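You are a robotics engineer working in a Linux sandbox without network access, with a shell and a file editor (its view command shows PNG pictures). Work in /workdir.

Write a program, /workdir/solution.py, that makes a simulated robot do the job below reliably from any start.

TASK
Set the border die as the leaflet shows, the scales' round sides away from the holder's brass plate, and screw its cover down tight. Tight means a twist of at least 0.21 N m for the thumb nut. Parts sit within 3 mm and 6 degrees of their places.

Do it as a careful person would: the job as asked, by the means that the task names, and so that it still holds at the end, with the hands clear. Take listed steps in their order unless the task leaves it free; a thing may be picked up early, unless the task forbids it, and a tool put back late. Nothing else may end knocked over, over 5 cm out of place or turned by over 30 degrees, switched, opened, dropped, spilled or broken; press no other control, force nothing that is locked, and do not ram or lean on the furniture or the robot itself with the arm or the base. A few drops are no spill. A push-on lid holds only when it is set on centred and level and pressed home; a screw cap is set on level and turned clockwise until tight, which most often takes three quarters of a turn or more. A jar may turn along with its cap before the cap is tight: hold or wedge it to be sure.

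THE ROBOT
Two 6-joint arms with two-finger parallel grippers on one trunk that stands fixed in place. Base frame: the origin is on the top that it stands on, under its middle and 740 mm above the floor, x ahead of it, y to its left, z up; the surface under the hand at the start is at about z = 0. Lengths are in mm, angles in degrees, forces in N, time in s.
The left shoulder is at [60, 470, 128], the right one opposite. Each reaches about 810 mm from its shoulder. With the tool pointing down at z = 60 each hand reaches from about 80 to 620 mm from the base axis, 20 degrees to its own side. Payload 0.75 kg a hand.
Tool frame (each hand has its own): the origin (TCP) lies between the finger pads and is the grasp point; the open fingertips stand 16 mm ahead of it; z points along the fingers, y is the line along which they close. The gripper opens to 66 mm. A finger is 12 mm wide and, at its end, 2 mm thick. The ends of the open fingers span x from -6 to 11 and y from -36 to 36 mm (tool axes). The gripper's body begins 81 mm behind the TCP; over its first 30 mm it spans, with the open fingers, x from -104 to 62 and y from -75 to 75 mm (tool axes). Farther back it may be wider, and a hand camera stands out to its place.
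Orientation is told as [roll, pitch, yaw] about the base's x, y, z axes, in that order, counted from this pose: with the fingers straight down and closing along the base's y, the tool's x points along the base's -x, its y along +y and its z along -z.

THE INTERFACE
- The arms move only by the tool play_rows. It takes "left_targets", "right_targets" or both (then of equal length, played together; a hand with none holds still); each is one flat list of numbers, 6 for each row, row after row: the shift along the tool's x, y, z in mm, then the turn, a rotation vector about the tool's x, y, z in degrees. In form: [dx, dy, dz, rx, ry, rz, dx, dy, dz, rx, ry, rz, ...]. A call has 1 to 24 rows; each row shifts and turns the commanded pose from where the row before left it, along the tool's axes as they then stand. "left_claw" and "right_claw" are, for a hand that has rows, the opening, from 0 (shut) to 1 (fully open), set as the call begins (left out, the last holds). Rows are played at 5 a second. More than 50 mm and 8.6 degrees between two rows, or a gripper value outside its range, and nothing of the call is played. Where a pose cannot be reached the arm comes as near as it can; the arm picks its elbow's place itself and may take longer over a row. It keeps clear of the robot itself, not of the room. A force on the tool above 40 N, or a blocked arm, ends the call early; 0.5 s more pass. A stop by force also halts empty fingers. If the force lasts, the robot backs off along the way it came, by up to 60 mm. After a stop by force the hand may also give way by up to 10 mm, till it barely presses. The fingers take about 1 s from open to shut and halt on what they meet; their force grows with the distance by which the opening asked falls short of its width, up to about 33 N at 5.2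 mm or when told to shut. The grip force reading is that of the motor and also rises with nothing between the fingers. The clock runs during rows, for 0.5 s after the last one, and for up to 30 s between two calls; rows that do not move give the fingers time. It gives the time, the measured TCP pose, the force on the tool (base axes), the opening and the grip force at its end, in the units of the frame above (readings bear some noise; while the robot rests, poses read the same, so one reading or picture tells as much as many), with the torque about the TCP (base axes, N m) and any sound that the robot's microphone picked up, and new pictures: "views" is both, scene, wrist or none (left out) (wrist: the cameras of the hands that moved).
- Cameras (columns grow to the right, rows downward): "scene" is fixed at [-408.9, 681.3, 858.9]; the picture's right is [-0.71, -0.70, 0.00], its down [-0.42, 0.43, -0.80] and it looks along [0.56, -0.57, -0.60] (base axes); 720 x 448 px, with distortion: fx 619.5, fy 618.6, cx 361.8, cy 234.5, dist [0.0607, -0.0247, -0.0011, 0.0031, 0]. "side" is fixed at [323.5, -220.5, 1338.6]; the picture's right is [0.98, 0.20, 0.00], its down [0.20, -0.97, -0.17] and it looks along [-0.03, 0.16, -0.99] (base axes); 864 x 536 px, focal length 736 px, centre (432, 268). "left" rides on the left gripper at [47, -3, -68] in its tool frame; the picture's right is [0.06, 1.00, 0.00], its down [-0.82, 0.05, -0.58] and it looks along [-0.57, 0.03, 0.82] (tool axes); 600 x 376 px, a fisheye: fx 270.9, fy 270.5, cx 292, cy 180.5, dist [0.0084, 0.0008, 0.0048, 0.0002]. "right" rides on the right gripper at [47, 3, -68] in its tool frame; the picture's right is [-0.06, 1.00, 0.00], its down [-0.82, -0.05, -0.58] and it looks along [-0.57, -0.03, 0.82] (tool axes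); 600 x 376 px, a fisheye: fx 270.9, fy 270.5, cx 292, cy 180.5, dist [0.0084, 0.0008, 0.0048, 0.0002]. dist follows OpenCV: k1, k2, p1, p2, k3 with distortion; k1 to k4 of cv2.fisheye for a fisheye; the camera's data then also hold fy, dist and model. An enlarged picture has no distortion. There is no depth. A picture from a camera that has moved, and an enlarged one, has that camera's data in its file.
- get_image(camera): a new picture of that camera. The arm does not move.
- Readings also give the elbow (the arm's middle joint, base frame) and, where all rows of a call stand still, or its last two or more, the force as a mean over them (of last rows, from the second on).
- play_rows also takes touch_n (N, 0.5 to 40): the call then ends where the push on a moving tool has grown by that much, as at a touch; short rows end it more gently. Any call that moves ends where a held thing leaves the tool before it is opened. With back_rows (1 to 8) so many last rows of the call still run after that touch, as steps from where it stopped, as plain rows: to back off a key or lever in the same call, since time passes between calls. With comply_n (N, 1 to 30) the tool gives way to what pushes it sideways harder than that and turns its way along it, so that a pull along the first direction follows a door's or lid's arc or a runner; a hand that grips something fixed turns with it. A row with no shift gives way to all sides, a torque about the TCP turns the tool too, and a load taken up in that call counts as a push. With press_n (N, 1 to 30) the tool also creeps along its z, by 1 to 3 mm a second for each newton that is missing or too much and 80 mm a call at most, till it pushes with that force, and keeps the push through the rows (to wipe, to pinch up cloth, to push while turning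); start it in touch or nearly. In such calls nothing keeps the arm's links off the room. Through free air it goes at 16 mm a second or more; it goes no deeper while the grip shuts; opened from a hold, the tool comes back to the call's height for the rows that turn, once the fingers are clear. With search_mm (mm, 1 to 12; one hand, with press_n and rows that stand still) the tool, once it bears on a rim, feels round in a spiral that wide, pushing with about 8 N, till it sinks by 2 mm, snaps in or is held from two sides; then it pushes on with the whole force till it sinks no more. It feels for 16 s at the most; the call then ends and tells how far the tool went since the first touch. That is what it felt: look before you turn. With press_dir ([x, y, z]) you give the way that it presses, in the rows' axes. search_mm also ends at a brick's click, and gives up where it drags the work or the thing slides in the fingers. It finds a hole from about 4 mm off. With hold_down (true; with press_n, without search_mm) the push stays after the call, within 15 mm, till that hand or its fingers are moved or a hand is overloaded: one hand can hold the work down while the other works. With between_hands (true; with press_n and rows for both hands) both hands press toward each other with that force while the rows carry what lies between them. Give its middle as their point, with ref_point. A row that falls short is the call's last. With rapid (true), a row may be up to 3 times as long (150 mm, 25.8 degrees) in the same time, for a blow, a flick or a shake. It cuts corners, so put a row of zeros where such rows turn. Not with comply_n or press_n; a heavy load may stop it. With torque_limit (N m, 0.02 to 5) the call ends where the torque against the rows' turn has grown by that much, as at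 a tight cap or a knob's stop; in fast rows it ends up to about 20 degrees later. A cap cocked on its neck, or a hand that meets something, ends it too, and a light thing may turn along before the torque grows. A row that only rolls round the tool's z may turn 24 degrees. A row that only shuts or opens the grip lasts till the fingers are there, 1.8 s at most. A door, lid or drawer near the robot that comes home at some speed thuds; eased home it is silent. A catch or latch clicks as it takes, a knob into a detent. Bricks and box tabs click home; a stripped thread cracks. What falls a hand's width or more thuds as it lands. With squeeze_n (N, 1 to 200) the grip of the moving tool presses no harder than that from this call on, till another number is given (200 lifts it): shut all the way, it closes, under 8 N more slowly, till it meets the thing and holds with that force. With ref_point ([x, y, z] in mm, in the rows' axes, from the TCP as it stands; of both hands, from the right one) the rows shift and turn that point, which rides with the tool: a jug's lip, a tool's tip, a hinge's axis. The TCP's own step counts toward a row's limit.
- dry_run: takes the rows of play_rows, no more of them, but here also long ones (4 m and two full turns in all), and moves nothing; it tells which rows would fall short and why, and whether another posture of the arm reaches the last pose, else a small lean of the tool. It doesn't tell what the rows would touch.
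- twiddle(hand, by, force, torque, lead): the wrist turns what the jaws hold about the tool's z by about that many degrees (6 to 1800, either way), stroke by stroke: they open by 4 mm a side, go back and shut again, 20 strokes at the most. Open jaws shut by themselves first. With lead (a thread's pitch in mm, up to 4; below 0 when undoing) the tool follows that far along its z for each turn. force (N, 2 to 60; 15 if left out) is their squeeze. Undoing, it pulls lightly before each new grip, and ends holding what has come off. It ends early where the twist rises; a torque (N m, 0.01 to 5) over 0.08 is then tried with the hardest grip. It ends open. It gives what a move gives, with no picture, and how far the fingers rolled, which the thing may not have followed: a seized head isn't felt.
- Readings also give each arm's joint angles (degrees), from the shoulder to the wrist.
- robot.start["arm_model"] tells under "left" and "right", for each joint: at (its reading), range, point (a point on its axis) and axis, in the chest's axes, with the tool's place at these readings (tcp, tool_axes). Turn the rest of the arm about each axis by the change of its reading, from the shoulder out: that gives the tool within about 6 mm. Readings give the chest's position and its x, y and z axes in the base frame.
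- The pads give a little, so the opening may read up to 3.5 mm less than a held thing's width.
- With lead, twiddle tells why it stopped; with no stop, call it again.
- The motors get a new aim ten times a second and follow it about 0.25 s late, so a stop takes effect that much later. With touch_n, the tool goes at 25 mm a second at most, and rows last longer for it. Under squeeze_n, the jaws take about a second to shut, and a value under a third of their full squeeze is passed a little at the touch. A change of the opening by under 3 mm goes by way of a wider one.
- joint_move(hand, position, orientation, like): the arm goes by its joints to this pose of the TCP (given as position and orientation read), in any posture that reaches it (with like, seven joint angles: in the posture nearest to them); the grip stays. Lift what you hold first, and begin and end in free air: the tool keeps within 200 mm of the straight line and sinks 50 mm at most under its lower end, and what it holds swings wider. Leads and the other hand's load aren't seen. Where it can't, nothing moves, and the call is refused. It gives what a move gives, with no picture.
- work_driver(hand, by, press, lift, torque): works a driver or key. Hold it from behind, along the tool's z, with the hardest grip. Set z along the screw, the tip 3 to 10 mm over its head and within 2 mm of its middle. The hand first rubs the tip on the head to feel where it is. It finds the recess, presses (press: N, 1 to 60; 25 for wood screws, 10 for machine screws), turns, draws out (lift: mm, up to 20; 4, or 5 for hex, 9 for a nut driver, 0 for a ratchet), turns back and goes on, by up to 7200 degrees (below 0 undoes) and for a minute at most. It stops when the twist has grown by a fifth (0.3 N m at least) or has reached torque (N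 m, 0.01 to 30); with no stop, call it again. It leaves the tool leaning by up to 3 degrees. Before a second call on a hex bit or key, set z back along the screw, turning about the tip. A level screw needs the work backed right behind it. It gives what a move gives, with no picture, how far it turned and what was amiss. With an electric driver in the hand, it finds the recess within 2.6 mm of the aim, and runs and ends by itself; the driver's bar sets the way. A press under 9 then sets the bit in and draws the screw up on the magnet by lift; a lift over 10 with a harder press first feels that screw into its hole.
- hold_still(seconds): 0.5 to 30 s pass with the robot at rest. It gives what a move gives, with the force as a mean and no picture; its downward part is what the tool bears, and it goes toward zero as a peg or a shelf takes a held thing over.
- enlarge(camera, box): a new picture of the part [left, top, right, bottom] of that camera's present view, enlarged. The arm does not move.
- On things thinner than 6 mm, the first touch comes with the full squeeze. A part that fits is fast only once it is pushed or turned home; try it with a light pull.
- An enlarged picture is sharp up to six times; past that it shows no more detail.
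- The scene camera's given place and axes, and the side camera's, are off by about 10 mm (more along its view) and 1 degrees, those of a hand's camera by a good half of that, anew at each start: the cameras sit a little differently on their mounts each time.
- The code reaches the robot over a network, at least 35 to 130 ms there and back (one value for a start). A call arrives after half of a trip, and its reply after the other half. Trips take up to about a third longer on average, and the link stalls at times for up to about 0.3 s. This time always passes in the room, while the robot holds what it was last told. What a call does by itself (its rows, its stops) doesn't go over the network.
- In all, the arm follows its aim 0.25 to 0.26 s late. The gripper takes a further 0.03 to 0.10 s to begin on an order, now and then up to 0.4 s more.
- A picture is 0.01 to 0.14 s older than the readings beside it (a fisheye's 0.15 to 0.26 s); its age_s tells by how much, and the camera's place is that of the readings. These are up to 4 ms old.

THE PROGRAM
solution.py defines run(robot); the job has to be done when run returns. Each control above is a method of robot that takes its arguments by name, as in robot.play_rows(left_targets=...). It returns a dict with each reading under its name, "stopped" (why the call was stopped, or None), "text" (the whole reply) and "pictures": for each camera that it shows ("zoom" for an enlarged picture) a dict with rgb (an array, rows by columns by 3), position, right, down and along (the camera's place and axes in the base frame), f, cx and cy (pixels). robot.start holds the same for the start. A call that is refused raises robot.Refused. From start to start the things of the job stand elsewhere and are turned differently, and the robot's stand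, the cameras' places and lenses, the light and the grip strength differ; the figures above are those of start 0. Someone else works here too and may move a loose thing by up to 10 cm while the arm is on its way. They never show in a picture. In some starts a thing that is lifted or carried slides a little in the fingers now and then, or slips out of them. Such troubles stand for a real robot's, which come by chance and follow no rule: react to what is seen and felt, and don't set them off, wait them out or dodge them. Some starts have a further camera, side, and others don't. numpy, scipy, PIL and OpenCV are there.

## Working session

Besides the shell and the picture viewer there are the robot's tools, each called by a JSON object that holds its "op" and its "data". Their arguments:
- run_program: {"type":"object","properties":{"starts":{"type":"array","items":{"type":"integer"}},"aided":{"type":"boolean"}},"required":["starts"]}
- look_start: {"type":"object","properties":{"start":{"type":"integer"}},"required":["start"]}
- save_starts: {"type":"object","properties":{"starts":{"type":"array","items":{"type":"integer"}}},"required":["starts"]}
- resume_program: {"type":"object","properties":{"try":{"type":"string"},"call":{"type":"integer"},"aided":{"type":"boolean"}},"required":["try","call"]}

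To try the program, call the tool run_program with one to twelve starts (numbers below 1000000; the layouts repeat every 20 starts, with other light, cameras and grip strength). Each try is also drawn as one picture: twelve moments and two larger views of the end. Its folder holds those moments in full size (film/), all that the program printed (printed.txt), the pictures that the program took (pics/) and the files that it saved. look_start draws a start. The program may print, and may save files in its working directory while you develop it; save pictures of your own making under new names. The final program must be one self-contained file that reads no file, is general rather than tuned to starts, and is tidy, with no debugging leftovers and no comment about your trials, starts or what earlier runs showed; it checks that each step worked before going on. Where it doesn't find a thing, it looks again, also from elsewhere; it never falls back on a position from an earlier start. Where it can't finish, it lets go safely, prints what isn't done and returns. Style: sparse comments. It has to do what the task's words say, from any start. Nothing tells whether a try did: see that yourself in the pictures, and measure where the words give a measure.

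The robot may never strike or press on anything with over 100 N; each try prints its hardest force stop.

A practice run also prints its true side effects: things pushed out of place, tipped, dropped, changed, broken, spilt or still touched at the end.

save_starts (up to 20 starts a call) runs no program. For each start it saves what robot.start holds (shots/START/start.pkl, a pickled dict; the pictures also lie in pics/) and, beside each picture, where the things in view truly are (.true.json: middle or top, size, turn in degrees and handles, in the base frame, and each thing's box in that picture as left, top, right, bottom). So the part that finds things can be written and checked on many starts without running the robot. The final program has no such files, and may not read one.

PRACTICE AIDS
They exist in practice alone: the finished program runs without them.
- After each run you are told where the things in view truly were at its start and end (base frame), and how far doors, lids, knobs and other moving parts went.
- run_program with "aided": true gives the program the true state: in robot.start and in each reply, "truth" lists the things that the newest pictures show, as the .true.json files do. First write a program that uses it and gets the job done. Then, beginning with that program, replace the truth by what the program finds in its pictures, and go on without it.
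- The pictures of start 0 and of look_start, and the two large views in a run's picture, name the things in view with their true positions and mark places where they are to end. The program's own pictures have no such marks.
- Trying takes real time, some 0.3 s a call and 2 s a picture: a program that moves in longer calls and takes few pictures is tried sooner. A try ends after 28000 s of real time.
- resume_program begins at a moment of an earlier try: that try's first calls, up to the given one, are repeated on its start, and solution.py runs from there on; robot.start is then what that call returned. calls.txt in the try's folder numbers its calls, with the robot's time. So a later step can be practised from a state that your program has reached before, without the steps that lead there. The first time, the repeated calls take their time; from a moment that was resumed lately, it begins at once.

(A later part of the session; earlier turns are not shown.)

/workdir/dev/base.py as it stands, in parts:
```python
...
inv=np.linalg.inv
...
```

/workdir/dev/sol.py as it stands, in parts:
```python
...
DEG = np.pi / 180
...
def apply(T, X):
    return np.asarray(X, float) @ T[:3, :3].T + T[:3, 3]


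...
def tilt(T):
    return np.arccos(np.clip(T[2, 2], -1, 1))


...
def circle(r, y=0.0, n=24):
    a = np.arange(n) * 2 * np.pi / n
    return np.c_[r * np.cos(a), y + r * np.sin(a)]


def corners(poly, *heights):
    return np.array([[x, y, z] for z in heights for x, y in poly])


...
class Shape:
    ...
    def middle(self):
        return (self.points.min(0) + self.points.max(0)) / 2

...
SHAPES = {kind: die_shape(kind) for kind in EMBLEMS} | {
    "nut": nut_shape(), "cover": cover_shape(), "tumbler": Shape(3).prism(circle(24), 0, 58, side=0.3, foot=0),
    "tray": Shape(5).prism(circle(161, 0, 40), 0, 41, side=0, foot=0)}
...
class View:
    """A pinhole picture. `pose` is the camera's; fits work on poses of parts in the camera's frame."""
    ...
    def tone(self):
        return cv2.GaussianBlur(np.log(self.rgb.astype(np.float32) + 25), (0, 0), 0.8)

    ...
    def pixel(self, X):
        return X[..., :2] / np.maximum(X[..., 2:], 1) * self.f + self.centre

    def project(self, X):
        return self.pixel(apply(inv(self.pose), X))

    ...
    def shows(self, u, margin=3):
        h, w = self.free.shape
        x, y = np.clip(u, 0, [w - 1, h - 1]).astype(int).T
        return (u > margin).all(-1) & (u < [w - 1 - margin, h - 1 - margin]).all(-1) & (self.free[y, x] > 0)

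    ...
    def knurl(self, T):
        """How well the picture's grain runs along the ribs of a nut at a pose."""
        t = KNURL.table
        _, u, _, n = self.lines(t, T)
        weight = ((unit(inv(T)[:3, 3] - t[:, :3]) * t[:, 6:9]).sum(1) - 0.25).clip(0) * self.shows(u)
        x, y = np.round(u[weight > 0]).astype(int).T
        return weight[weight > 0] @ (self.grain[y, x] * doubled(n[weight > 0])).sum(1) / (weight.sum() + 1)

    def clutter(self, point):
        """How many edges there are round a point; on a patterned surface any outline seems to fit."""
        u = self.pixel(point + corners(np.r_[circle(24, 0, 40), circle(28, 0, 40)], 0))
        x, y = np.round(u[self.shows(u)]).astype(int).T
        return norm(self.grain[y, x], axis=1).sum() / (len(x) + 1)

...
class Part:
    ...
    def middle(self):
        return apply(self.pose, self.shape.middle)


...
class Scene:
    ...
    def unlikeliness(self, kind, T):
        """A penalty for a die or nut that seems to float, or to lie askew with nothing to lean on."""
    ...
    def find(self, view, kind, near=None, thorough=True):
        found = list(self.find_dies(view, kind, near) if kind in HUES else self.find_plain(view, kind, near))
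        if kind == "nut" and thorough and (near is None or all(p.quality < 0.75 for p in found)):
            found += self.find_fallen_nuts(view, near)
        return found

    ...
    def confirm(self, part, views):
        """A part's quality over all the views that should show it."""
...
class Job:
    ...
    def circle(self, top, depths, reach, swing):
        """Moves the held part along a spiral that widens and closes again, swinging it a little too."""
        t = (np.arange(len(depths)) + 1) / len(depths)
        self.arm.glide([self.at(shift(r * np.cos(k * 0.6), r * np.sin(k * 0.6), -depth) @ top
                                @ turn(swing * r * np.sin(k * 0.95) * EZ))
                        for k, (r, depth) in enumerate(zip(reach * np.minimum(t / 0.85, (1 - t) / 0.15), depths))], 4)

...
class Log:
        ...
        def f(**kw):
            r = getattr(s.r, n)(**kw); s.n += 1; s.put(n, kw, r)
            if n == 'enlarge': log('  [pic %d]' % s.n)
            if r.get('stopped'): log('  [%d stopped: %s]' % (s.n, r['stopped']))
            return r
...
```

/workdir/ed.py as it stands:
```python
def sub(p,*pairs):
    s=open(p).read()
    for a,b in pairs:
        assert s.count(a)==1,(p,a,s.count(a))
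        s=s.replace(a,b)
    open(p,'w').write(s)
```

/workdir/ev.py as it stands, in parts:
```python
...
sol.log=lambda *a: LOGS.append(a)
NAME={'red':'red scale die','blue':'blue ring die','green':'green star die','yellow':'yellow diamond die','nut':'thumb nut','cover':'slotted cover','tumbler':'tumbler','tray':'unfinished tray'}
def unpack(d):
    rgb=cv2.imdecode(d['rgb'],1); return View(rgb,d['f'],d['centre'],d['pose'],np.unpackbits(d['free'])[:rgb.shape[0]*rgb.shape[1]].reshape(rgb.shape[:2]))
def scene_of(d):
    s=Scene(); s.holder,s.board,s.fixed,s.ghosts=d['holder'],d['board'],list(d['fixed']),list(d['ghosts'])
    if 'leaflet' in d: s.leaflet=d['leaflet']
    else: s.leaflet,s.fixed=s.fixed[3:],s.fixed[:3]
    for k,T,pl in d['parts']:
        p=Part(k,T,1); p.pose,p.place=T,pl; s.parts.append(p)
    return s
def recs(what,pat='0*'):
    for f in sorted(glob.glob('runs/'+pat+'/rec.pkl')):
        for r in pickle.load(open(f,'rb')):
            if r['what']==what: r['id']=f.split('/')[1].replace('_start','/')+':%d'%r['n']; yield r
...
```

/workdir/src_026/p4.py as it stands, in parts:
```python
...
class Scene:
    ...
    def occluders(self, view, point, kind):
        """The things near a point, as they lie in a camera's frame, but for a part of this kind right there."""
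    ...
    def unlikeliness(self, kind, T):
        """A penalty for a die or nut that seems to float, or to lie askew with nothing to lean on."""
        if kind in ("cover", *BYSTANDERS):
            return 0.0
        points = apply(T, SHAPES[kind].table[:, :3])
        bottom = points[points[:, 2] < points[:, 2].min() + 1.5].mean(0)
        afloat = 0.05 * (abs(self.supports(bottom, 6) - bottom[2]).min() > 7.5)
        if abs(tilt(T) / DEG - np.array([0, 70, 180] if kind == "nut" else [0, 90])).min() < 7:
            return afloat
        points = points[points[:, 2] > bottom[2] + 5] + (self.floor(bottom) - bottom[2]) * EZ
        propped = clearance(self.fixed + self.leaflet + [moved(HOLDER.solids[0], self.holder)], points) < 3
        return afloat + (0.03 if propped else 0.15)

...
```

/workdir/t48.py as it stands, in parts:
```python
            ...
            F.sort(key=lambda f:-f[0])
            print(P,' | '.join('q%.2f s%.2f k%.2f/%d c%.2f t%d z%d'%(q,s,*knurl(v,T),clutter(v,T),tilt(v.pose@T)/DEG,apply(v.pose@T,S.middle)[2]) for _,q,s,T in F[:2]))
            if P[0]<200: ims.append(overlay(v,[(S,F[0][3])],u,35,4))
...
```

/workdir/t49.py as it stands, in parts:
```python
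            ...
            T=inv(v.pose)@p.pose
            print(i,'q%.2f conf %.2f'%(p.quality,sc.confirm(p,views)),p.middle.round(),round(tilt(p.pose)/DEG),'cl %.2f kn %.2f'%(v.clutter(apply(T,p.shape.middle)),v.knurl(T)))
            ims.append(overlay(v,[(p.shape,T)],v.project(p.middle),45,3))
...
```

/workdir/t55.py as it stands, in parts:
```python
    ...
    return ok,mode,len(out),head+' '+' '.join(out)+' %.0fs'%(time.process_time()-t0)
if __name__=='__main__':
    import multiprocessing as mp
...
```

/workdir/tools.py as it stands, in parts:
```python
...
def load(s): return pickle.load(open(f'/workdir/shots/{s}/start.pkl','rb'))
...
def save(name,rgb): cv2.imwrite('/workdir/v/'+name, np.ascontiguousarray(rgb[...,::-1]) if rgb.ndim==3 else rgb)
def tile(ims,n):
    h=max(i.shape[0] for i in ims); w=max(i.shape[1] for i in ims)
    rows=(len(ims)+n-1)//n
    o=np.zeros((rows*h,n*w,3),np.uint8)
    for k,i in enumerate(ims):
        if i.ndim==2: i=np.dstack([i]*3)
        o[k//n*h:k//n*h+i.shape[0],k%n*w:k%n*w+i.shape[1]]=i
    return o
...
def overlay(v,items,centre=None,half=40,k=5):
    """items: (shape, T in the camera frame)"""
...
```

View /workdir/v/s.png

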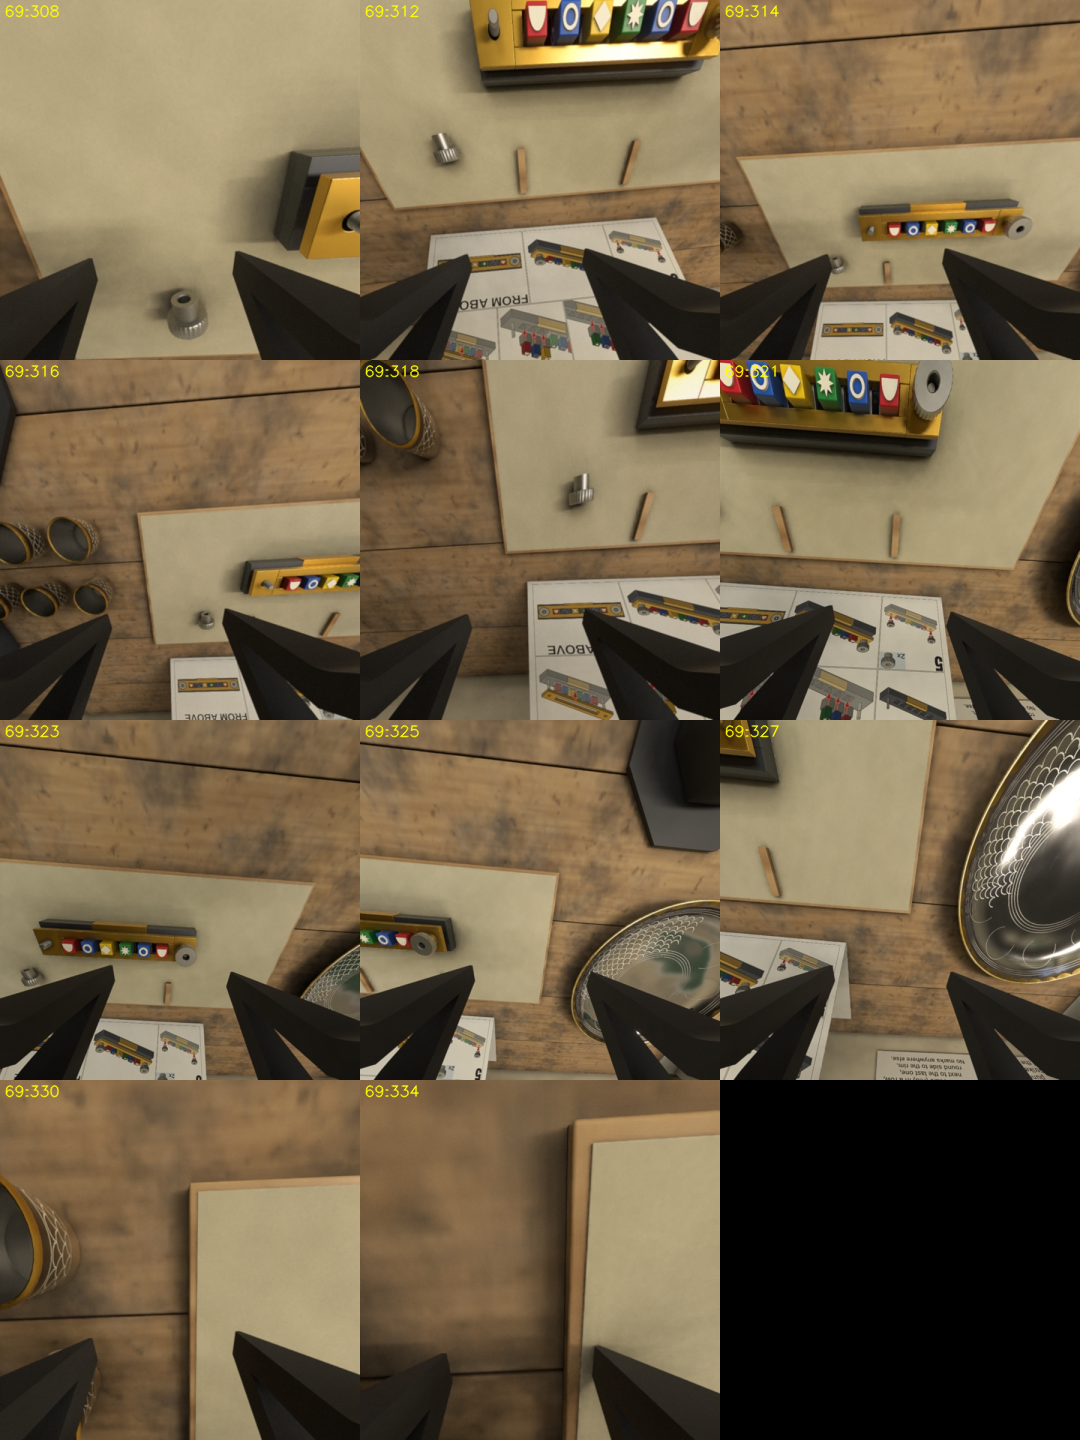

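```bash
cd /workdir; cat > t58.py <<'E'
from ev import *
r=list(recs('stock','026_start69'))[1]
print([t for t in r['truth'] if t['name']=='thumb nut'][:3])
sc=scene_of(r['after']); sc.parts=[p for p in sc.parts if p.kind!='nut' or p.place is not None]; ims=[]
views=[unpack(v) for v in r['views']]
for i,v in enumerate(views):
    for p in sc.find(v,'nut',None,True):
        if p.quality>.35:
            T=inv(v.pose)@p.pose
            print(i,'q%.2f conf %.2f'%(p.quality,sc.confirm(p,views)),p.middle.round(),round(tilt(p.pose)/DEG),'cl %.2f kn %.2f unl %.2f'%(v.clutter(apply(T,p.shape.middle)),v.knurl(T),sc.unlikeliness('nut',p.pose)))
            ims.append(overlay(v,[(p.shape,T)],v.project(p.middle),45,3))
save('s.png',tile(ims[:20],5))
E
python3 t58.py; cat tools.py; ls runs | tail -50 | tr '\n' ' '; ls dev; ls *.py | tr '\n' ' '
```

```text
[{'name': 'thumb nut', 'centre': [364.0, 211.0, 25.0], 'size': [30.0, 30.0, 26.0], 'yaw': -171.0, 'tilt': 0, 'foot_top_z': [12.0, 38.0]}, {'name': 'thumb nut', 'centre': [301.0, -152.0, 25.0], 'size': [30.0, 30.0, 26.0], 'yaw': -125.0, 'tilt': 0, 'foot_top_z': [12.0, 38.0]}, {'name': 'thumb nut', 'centre': [364.0, 211.0, 25.0], 'size': [30.0, 30.0, 26.0], 'yaw': -171.0, 'tilt': 0, 'foot_top_z': [12.0, 38.0]}]
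0 q0.96 conf 0.88 [363. 212.  24.] 0 cl 0.22 kn -0.27 unl 0.00
0 q0.45 conf 0.38 [369. 195.  23.] 0 cl 0.15 kn -0.09 unl 0.00
0 q0.36 conf 0.37 [294.  21.  38.] 70 cl 0.22 kn 0.06 unl 0.00
0 q0.35 conf 0.35 [321. -34.  50.] 73 cl 0.26 kn 0.01 unl 0.00
0 q0.39 conf 0.39 [514. 223.  20.] 69 cl 0.25 kn 0.14 unl 0.00
0 q0.39 conf 0.35 [502. -79.  11.] 70 cl 0.32 kn 0.12 unl 0.00
1 q0.92 conf 0.89 [ 299. -154.   24.] 0 cl 0.22 kn -0.07 unl 0.00
1 q0.39 conf 0.35 [171. -96.  12.] 0 cl 0.30 kn 0.04 unl 0.00
1 q0.37 conf 0.43 [294.  23.  55.] 69 cl 0.41 kn -0.09 unl 0.00
1 q0.63 conf 0.51 [ 299. -163.   24.] 70 cl 0.24 kn 0.26 unl 0.00
2 q0.72 conf 0.75 [362. 212.  26.] 0 cl 0.14 kn -0.31 unl 0.00
2 q0.55 conf 0.57 [248. 325.  12.] 72 cl 0.21 kn 0.10 unl 0.00
2 q0.41 conf 0.38 [121. 130.  15.] 71 cl 0.21 kn 0.03 unl 0.00
3 q0.80 conf 0.79 [363. 212.  25.] 0 cl 0.23 kn 0.00 unl 0.00
3 q0.61 conf 0.57 [566. 218.  13.] 74 cl 0.21 kn 0.15 unl 0.00
3 q0.38 conf 0.43 [540. 218.  13.] 74 cl 0.29 kn -0.06 unl 0.00
3 q0.38 conf 0.43 [537. 220.  20.] 74 cl 0.30 kn -0.05 unl 0.00
4 q0.88 conf 0.87 [ 299. -151.   25.] 0 cl 0.20 kn -0.03 unl 0.00
4 q0.41 conf 0.37 [300.  30.  49.] 0 cl 0.38 kn 0.05 unl 0.00
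4 q0.42 conf 0.46 [297.  41.  39.] 70 cl 0.43 kn 0.15 unl 0.00
5 q0.87 conf 0.86 [ 299. -153.   24.] 0 cl 0.15 kn -0.24 unl 0.00
5 q0.81 conf 0.80 [362. 209.  25.] 0 cl 0.28 kn -0.13 unl 0.00
5 q0.39 conf 0.34 [296. -69.  46.] 0 cl 0.25 kn -0.03 unl 0.00
5 q0.36 conf 0.36 [175. -94.  23.] 0 cl 0.21 kn 0.00 unl 0.05
5 q0.36 conf 0.33 [168. -95.  13.] 71 cl 0.23 kn 0.26 unl 0.00
5 q0.44 conf 0.41 [296. -72.  41.] 75 cl 0.23 kn 0.05 unl 0.00
5 q0.47 conf 0.53 [ 244. -255.   24.] 73 cl 0.20 kn 0.02 unl 0.00
5 q0.57 conf 0.41 [365. -50.  26.] 179 cl 0.24 kn 0.00 unl 0.00
6 q0.85 conf 0.85 [ 300. -152.   24.] 0 cl 0.15 kn -0.02 unl 0.00
6 q0.38 conf 0.37 [299. -85.  47.] 71 cl 0.31 kn 0.08 unl 0.00
6 q0.50 conf 0.52 [ 247. -317.   13.] 72 cl 0.33 kn 0.03 unl 0.00
6 q0.39 conf 0.37 [284. -94.  24.] 70 cl 0.28 kn 0.19 unl 0.00
6 q0.55 conf 0.46 [304. -94.  27.] 70 cl 0.27 kn 0.34 unl 0.00
6 q0.36 conf 0.36 [ 496. -211.   13.] 69 cl 0.28 kn 0.33 unl 0.00
6 q0.45 conf 0.42 [ 249. -262.   20.] 87 cl 0.26 kn 0.17 unl 0.03
6 q0.52 conf 0.42 [297. -87.  44.] 68 cl 0.32 kn 0.24 unl 0.00
7 q0.93 conf 0.90 [ 300. -151.   25.] 0 cl 0.18 kn -0.08 unl 0.00
7 q0.48 conf 0.46 [ 427. -236.   20.] 70 cl 0.27 kn 0.15 unl 0.00
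7 q0.51 conf 0.41 [324. -77.  51.] 70 cl 0.38 kn 0.02 unl 0.00
7 q0.39 conf 0.33 [292. -87.  48.] 69 cl 0.28 kn 0.34 unl 0.00
import pickle, json, glob, numpy as np, cv2
def load(s): return pickle.load(open(f'/workdir/shots/{s}/start.pkl','rb'))
def truth(s):
    out=[]
    for f in sorted(glob.glob(f'/workdir/shots/{s}/pics/*.true.json')):
        for t in json.load(open(f))['things']:
            if not any(o['name']==t['name'] and o['centre']==t['centre'] for o in out): out.append(t)
    return out
def save(name,rgb): cv2.imwrite('/workdir/v/'+name, np.ascontiguousarray(rgb[...,::-1]) if rgb.ndim==3 else rgb)
def tile(ims,n):
    h=max(i.shape[0] for i in ims); w=max(i.shape[1] for i in ims)
    rows=(len(ims)+n-1)//n
    o=np.zeros((rows*h,n*w,3),np.uint8)
    for k,i in enumerate(ims):
        if i.ndim==2: i=np.dstack([i]*3)
        o[k//n*h:k//n*h+i.shape[0],k%n*w:k%n*w+i.shape[1]]=i
    return o
import sys; sys.path.insert(0,'/workdir/dev')
from base import readlog
def pics(run):
    return [(i,c,p) for i,(n,kw,r) in enumerate(readlog(run)) for c,p in r.get('pictures',{}).items()]
def lab(im,t):
    im=im.copy(); cv2.putText(im,str(t),(4,16),0,.5,(255,255,0),1,cv2.LINE_AA); return im
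def overlay(v,items,centre=None,half=40,k=5):
    """items: (shape, T in the camera frame)"""
    im=v.rgb
    if centre is None: x0=y0=0; im=cv2.resize(im,None,fx=k,fy=k,interpolation=cv2.INTER_CUBIC)
    else:
        x0,y0=(np.array(centre)-half).astype(int); M=np.array([[1,0,-x0],[0,1,-y0]],float)
        im=cv2.resize(cv2.warpAffine(im,M,(2*half,2*half)),None,fx=k,fy=k,interpolation=cv2.INTER_CUBIC)
    for S,T in items:
        t=v.samples(S,T); u=v.pixel(t[:,:3]@T[:3,:3].T+T[:3,3])
        for p in (u-[x0,y0]+.5)*k: cv2.circle(im,(int(p[0]),int(p[1])),1,(0,255,255),-1)
    return im
011_start24 012_start24 013_start24 014_start24 015_start24 016_start24 016_start7 017_start24 018_start24 019_start24 020_start24 021_start24 022_start24 023_start24 024_start40 024_start41 024_start42 024_start43 024_start45 024_start46 024_start47 024_start48 024_start49 024_start50 024_start51 024_start52 025_start44 025_start53 025_start54 025_start55 025_start56 025_start57 025_start58 025_start59 025_start61 025_start62 025_start63 025_start70 026_start60 026_start65 026_start66 026_start67 026_start68 026_start69 026_start71 026_start72 026_start73 026_start74 026_start81 026_start82 __pycache__
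base.py
hook.py
kin.py
p4_old.py
sol.py
vis.py
x1.py
x2.py
x3.py
x4.py
x5.py
x6.py
x7.py
x8.py
calls.py ed.py ev.py parfit.py pics.py replay.py rv.py show.py solution.py t1.py t10.py t11.py t12.py t13.py t14.py t15.py t16.py t17.py t18.py t19.py t2.py t20.py t21.py t22.py t23.py t3.py t30.py t31.py t32.py t33.py t34.py t35.py t36.py t4.py t40.py t41.py t42.py t43.py t44.py t45.py t46.py t47.py t48.py t49.py t5.py t50.py t51.py t52.py t53.py t54.py t55.py t56.py t57.py t58.py t6.py t7.py t8.py t9.py tools.py 
```

View /workdir/v/s.png

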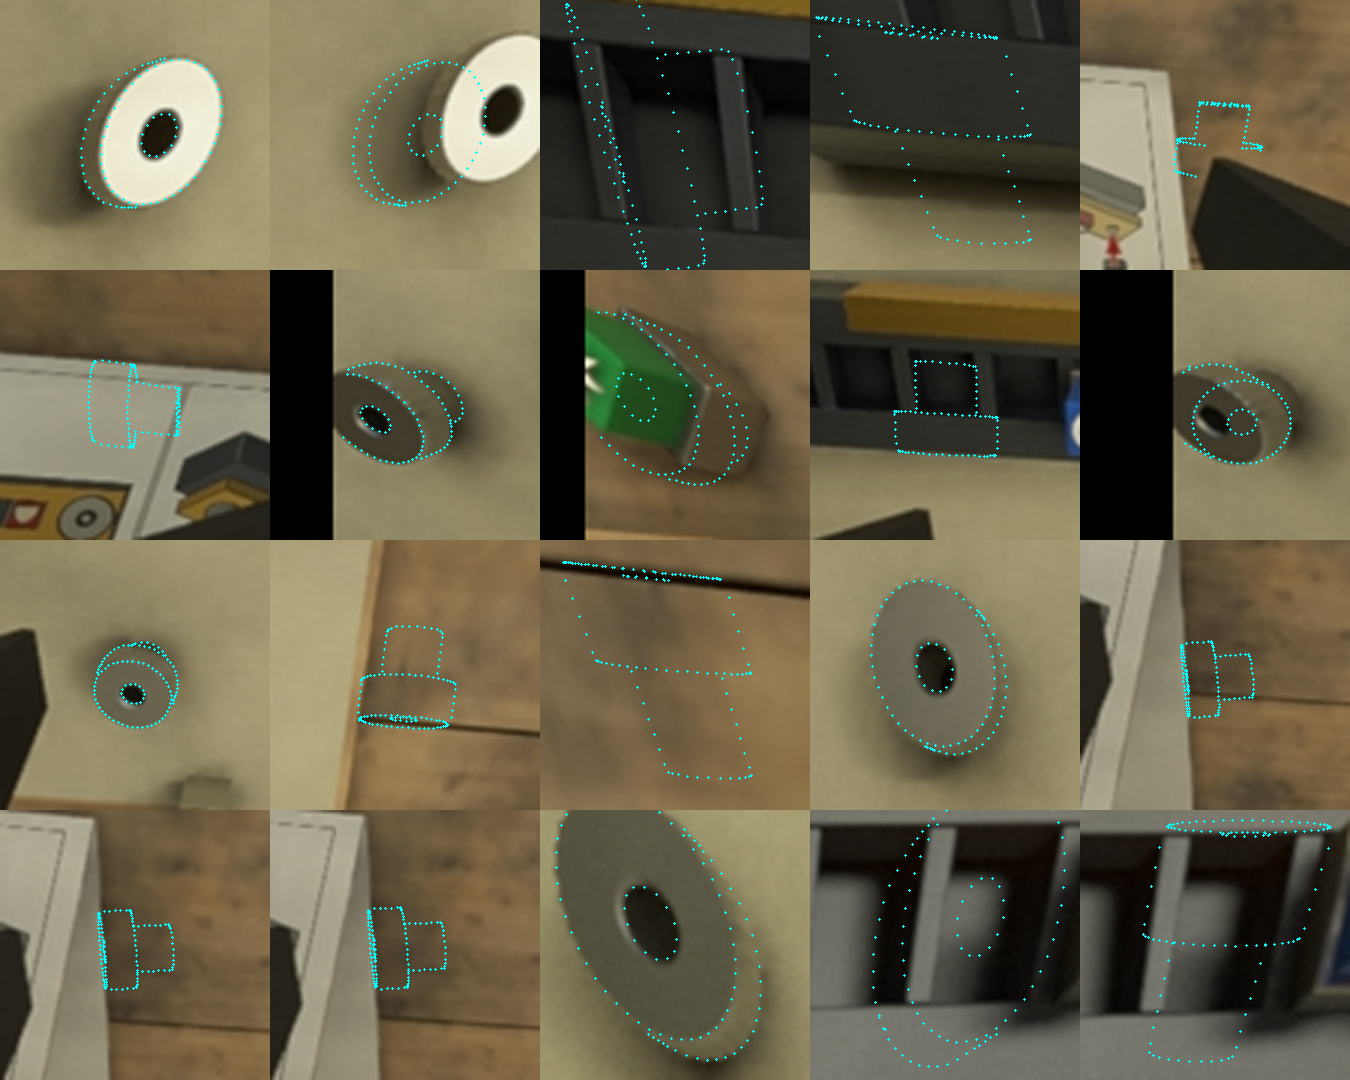

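```bash
cd /workdir; sed -i "s/\[1\]$/[2]/; s/p.quality>.35/p.quality>.3 and norm(p.middle-[369,-143,27])<30/" t58.py; python3 t58.py; (nohup python3 replay.py src_026 026_start65 026_start66 026_start67 026_start68 026_start71 026_start72 026_start73 026_start74 026_start81 026_start82 > /tmp/rep.txt 2>&1 &)
```

```text
[{'name': 'thumb nut', 'centre': [294.0, 129.0, 67.0], 'size': [30.0, 30.0, 26.0], 'yaw': 105.0, 'tilt': 0, 'foot_top_z': [54.0, 80.0]}, {'name': 'thumb nut', 'centre': [369.0, -143.0, 27.0], 'size': [30.0, 30.0, 26.0], 'yaw': -83.0, 'tilt': 90, 'foot_top_z': [6.0, 48.0]}, {'name': 'thumb nut', 'centre': [294.0, 129.0, 67.0], 'size': [30.0, 30.0, 26.0], 'yaw': 105.0, 'tilt': 0, 'foot_top_z': [54.0, 80.0]}]
0 q0.40 conf 0.41 [ 370. -133.   26.] 0 cl 0.26 kn 0.00 unl 0.00
0 q0.47 conf 0.57 [ 367. -148.   24.] 91 cl 0.19 kn 0.51 unl 0.15
0 q0.41 conf 0.53 [ 366. -146.   32.] 91 cl 0.17 kn 0.47 unl 0.15
2 q0.40 conf 0.36 [ 356. -152.   26.] 0 cl 0.23 kn -0.36 unl 0.00
3 q0.35 conf 0.39 [ 376. -154.   24.] 0 cl 0.26 kn 0.00 unl 0.00
5 q0.57 conf 0.54 [ 365. -142.   26.] 0 cl 0.19 kn 0.06 unl 0.00
5 q0.45 conf 0.36 [ 357. -123.   26.] 0 cl 0.19 kn -0.39 unl 0.00
```

View /workdir/v/s.png

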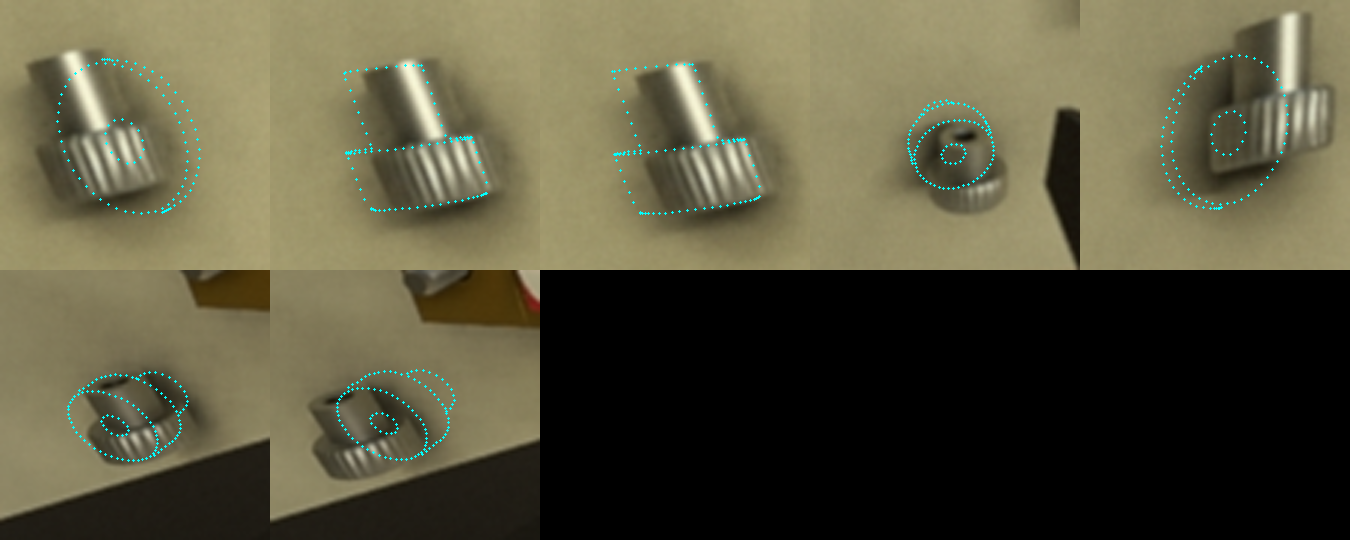

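```bash
cd /workdir; python3 - <<'E'
from ed import sub
sub('src/p4.py',('[0, 70, 180] if kind == "nut"','[0, 70, 90, 180] if kind == "nut"'))
E
./build.sh; cat > t59.py <<'E'
# collects nut candidates with crops and labels
from ev import *
import multiprocessing as mp, time
def crop(v,u,h):
    x0,y0=(u-h).astype(int); M=np.array([[1,0,-x0],[0,1,-y0]],float)
    return dict(rgb=cv2.warpAffine(v.rgb,M,(2*h,2*h),flags=cv2.INTER_NEAREST),free=cv2.warpAffine(v.free,M,(2*h,2*h),flags=cv2.INTER_NEAREST),f=v.f,centre=v.centre-[x0,y0],pose=v.pose)
def one(f):
    cv2.setNumThreads(1); out=[]; R=pickle.load(open(f,'rb')); stocks=[r for r in R if r['what']=='stock']
    first=True
    for r in R:
        if r['what']=='stock':
            tr=[t for t in r['truth'] if t['name']=='thumb nut']
            odd=any(t['tilt']>10 for t in tr)
            if not(odd or r is stocks[-1]): continue
            sc=scene_of(r['after']); sc.parts=[p for p in sc.parts if p.kind!='nut' or p.place is not None]; jobs=[(unpack(v),None) for v in r['views'][:8]]
        elif r['what']=='look' and r['kind']=='nut':
            tr=[t for t in r['truth'] or [] if t['name']=='thumb nut']; sc=scene_of(r['scene']); jobs=[(unpack(r['view']),apply(r['before'],SHAPES['nut'].middle))]
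        else: continue
        for i,(v,near) in enumerate(jobs):
            for p in sc.find(v,'nut',near,True):
                if p.quality<.38: continue
                t=min(tr,key=lambda t:norm(t['centre']-p.middle)) if tr else None
                T=inv(v.pose)@p.pose; s=v.f/apply(T,p.shape.middle)[2]
                out.append(dict(id=f.split('/')[1]+':%d/%d'%(r['n'],i),close=near is not None,q=p.quality,pose=p.pose,t=t,d=norm(t['centre']-p.middle) if t else 999,crop=crop(v,v.project(p.middle),int(42*s)),others=sc.occluders(v,p.middle,'nut') and None))
    print(f,len(out),flush=True); return out
if __name__=='__main__':
    with mp.Pool(int(sys.argv[3]) if len(sys.argv)>3 else 1) as p: C=sum(p.map(one,sorted(glob.glob('runs/'+sys.argv[1]+'/rec.pkl')),1),[])
    pickle.dump(C,open(sys.argv[2],'wb'))
E
timeout 570 python3 t59.py '02[456]_start[456][0249]' /tmp/c1.pkl; cat /tmp/rep.txt
```

```text
runs/024_start40/rec.pkl 48
runs/024_start42/rec.pkl 137
runs/024_start49/rec.pkl 51
runs/024_start50/rec.pkl 27
runs/024_start52/rec.pkl 56
runs/025_start54/rec.pkl 42
runs/025_start62/rec.pkl 143
runs/026_start60/rec.pkl 40
runs/026_start69/rec.pkl 45
runs/026_start65 579 579 79
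runs/026_start66 518 518 75
runs/026_start67 480 480 65
runs/026_start68 583 583 72
runs/026_start71 601 601 81
runs/026_start72 555 555 93
runs/026_start73 506 506 70
```

```bash
cd /workdir; cat > t60.py <<'E'
from ev import *
C=sum((pickle.load(open(f,'rb')) for f in sys.argv[1].split(',')),[]); S=SHAPES['nut']
CORE=np.r_[corners(circle(12.5,0,16),17,23),corners(circle(6.5,0,10),3,7,11,17,24)]
def standout(v,T,k=3,th=.2):
    def tones(X):
        u=v.pixel(X); x,y=np.round(u[v.shows(u)]).astype(int).T; t=v.tone[y,x]
        return np.c_[t.mean(1),k*(t[:,0]-t[:,2]),k*(t[:,1]-t[:,2])]
    inner=tones(apply(T,CORE)); outer=tones(apply(T,S.middle)+corners(np.r_[circle(25,0,60),circle(30,0,60)],0))
    if len(inner)<5 or len(outer)<5: return 0
    return np.minimum(norm(inner[:,None]-outer,axis=2).min(1)/th,1).mean()
rows=[]
for c in C:
    d=c['crop']; v=View(d['rgb'],d['f'],d['centre'],d['pose'],d['free']); T=inv(v.pose)@c['pose']; tl=tilt(c['pose'])/DEG
    good=c['d']<7 and abs(tl-c['t']['tilt'])<15; lab_='good' if good else 'near' if c['d']<25 else 'false'
    rows.append((lab_,c['q'],standout(v,T),v.knurl(T),v.clutter(apply(T,S.middle)),tl,c,v,T))
for L in ('good','near','false'):
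    for nm,sel in (('up',lambda t:t<30),('lie',lambda t:30<t<150),('down',lambda t:t>150)):
        X=np.array([r[1:5] for r in rows if r[0]==L and sel(r[5])])
        if len(X): print(L,nm,len(X),'q',np.percentile(X[:,0],[0,10,50,90,100]),'so',np.percentile(X[:,1],[0,10,50,90,100]),'kn',np.percentile(X[:,2],[0,10,50,90,100]))
def show(rs,name):
    ims=[]
    for r in rs[:24]:
        im=cv2.resize(overlay(r[7],[(S,r[8])],k=3),(220,220),interpolation=cv2.INTER_AREA); im=lab(im,'%.2f s%.2f k%.2f'%r[1:4]); cv2.putText(im,r[6]['id'][1:3]+r[6]['id'][9:],(4,212),0,.45,(255,255,0),1); ims.append(im)
    save(name,tile(ims,6))
show(sorted([r for r in rows if r[0]=='false'],key=lambda r:-r[1]-.5*min(r[2],.5)),'s.png')
show(sorted([r for r in rows if r[0]=='good'],key=lambda r:r[1]+.5*min(r[2],.5)),'s2.png')
E
python3 t60.py /tmp/c1.pkl
```

```text
good up 79 q [0.64 0.67 0.81 0.93 0.99] so [0.25 0.29 0.65 0.99 1.  ] kn [-0.44 -0.3  -0.07  0.    0.12]
good lie 18 q [0.53 0.57 0.74 0.82 0.84] so [0.75 0.77 0.85 0.98 0.99] kn [0.   0.   0.46 0.53 0.53]
good down 4 q [0.76 0.78 0.82 0.85 0.86] so [0.94 0.95 0.98 1.   1.  ] kn [-0.3  -0.28 -0.13  0.    0.  ]
near up 24 q [0.38 0.4  0.47 0.63 0.65] so [0.22 0.43 0.65 0.92 0.94] kn [-0.41 -0.39 -0.06  0.    0.06]
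near lie 25 q [0.39 0.42 0.49 0.58 0.61] so [0.35 0.39 0.66 0.89 0.94] kn [-0.03  0.05  0.23  0.31  0.35]
near down 22 q [0.38 0.42 0.49 0.58 0.64] so [0.23 0.28 0.63 0.98 1.  ] kn [-0.34 -0.09  0.    0.    0.  ]
false up 73 q [0.38 0.4  0.44 0.57 0.75] so [0.09 0.23 0.42 0.84 0.95] kn [-0.49 -0.27 -0.07  0.24  0.27]
false lie 335 q [0.38 0.39 0.47 0.58 0.69] so [0.04 0.12 0.2  0.47 0.97] kn [-0.31  0.01  0.12  0.33  0.55]
false down 9 q [0.39 0.39 0.45 0.54 0.57] so [0.16 0.17 0.23 0.32 0.45] kn [-0.01  0.01  0.12  0.36  0.36]
```

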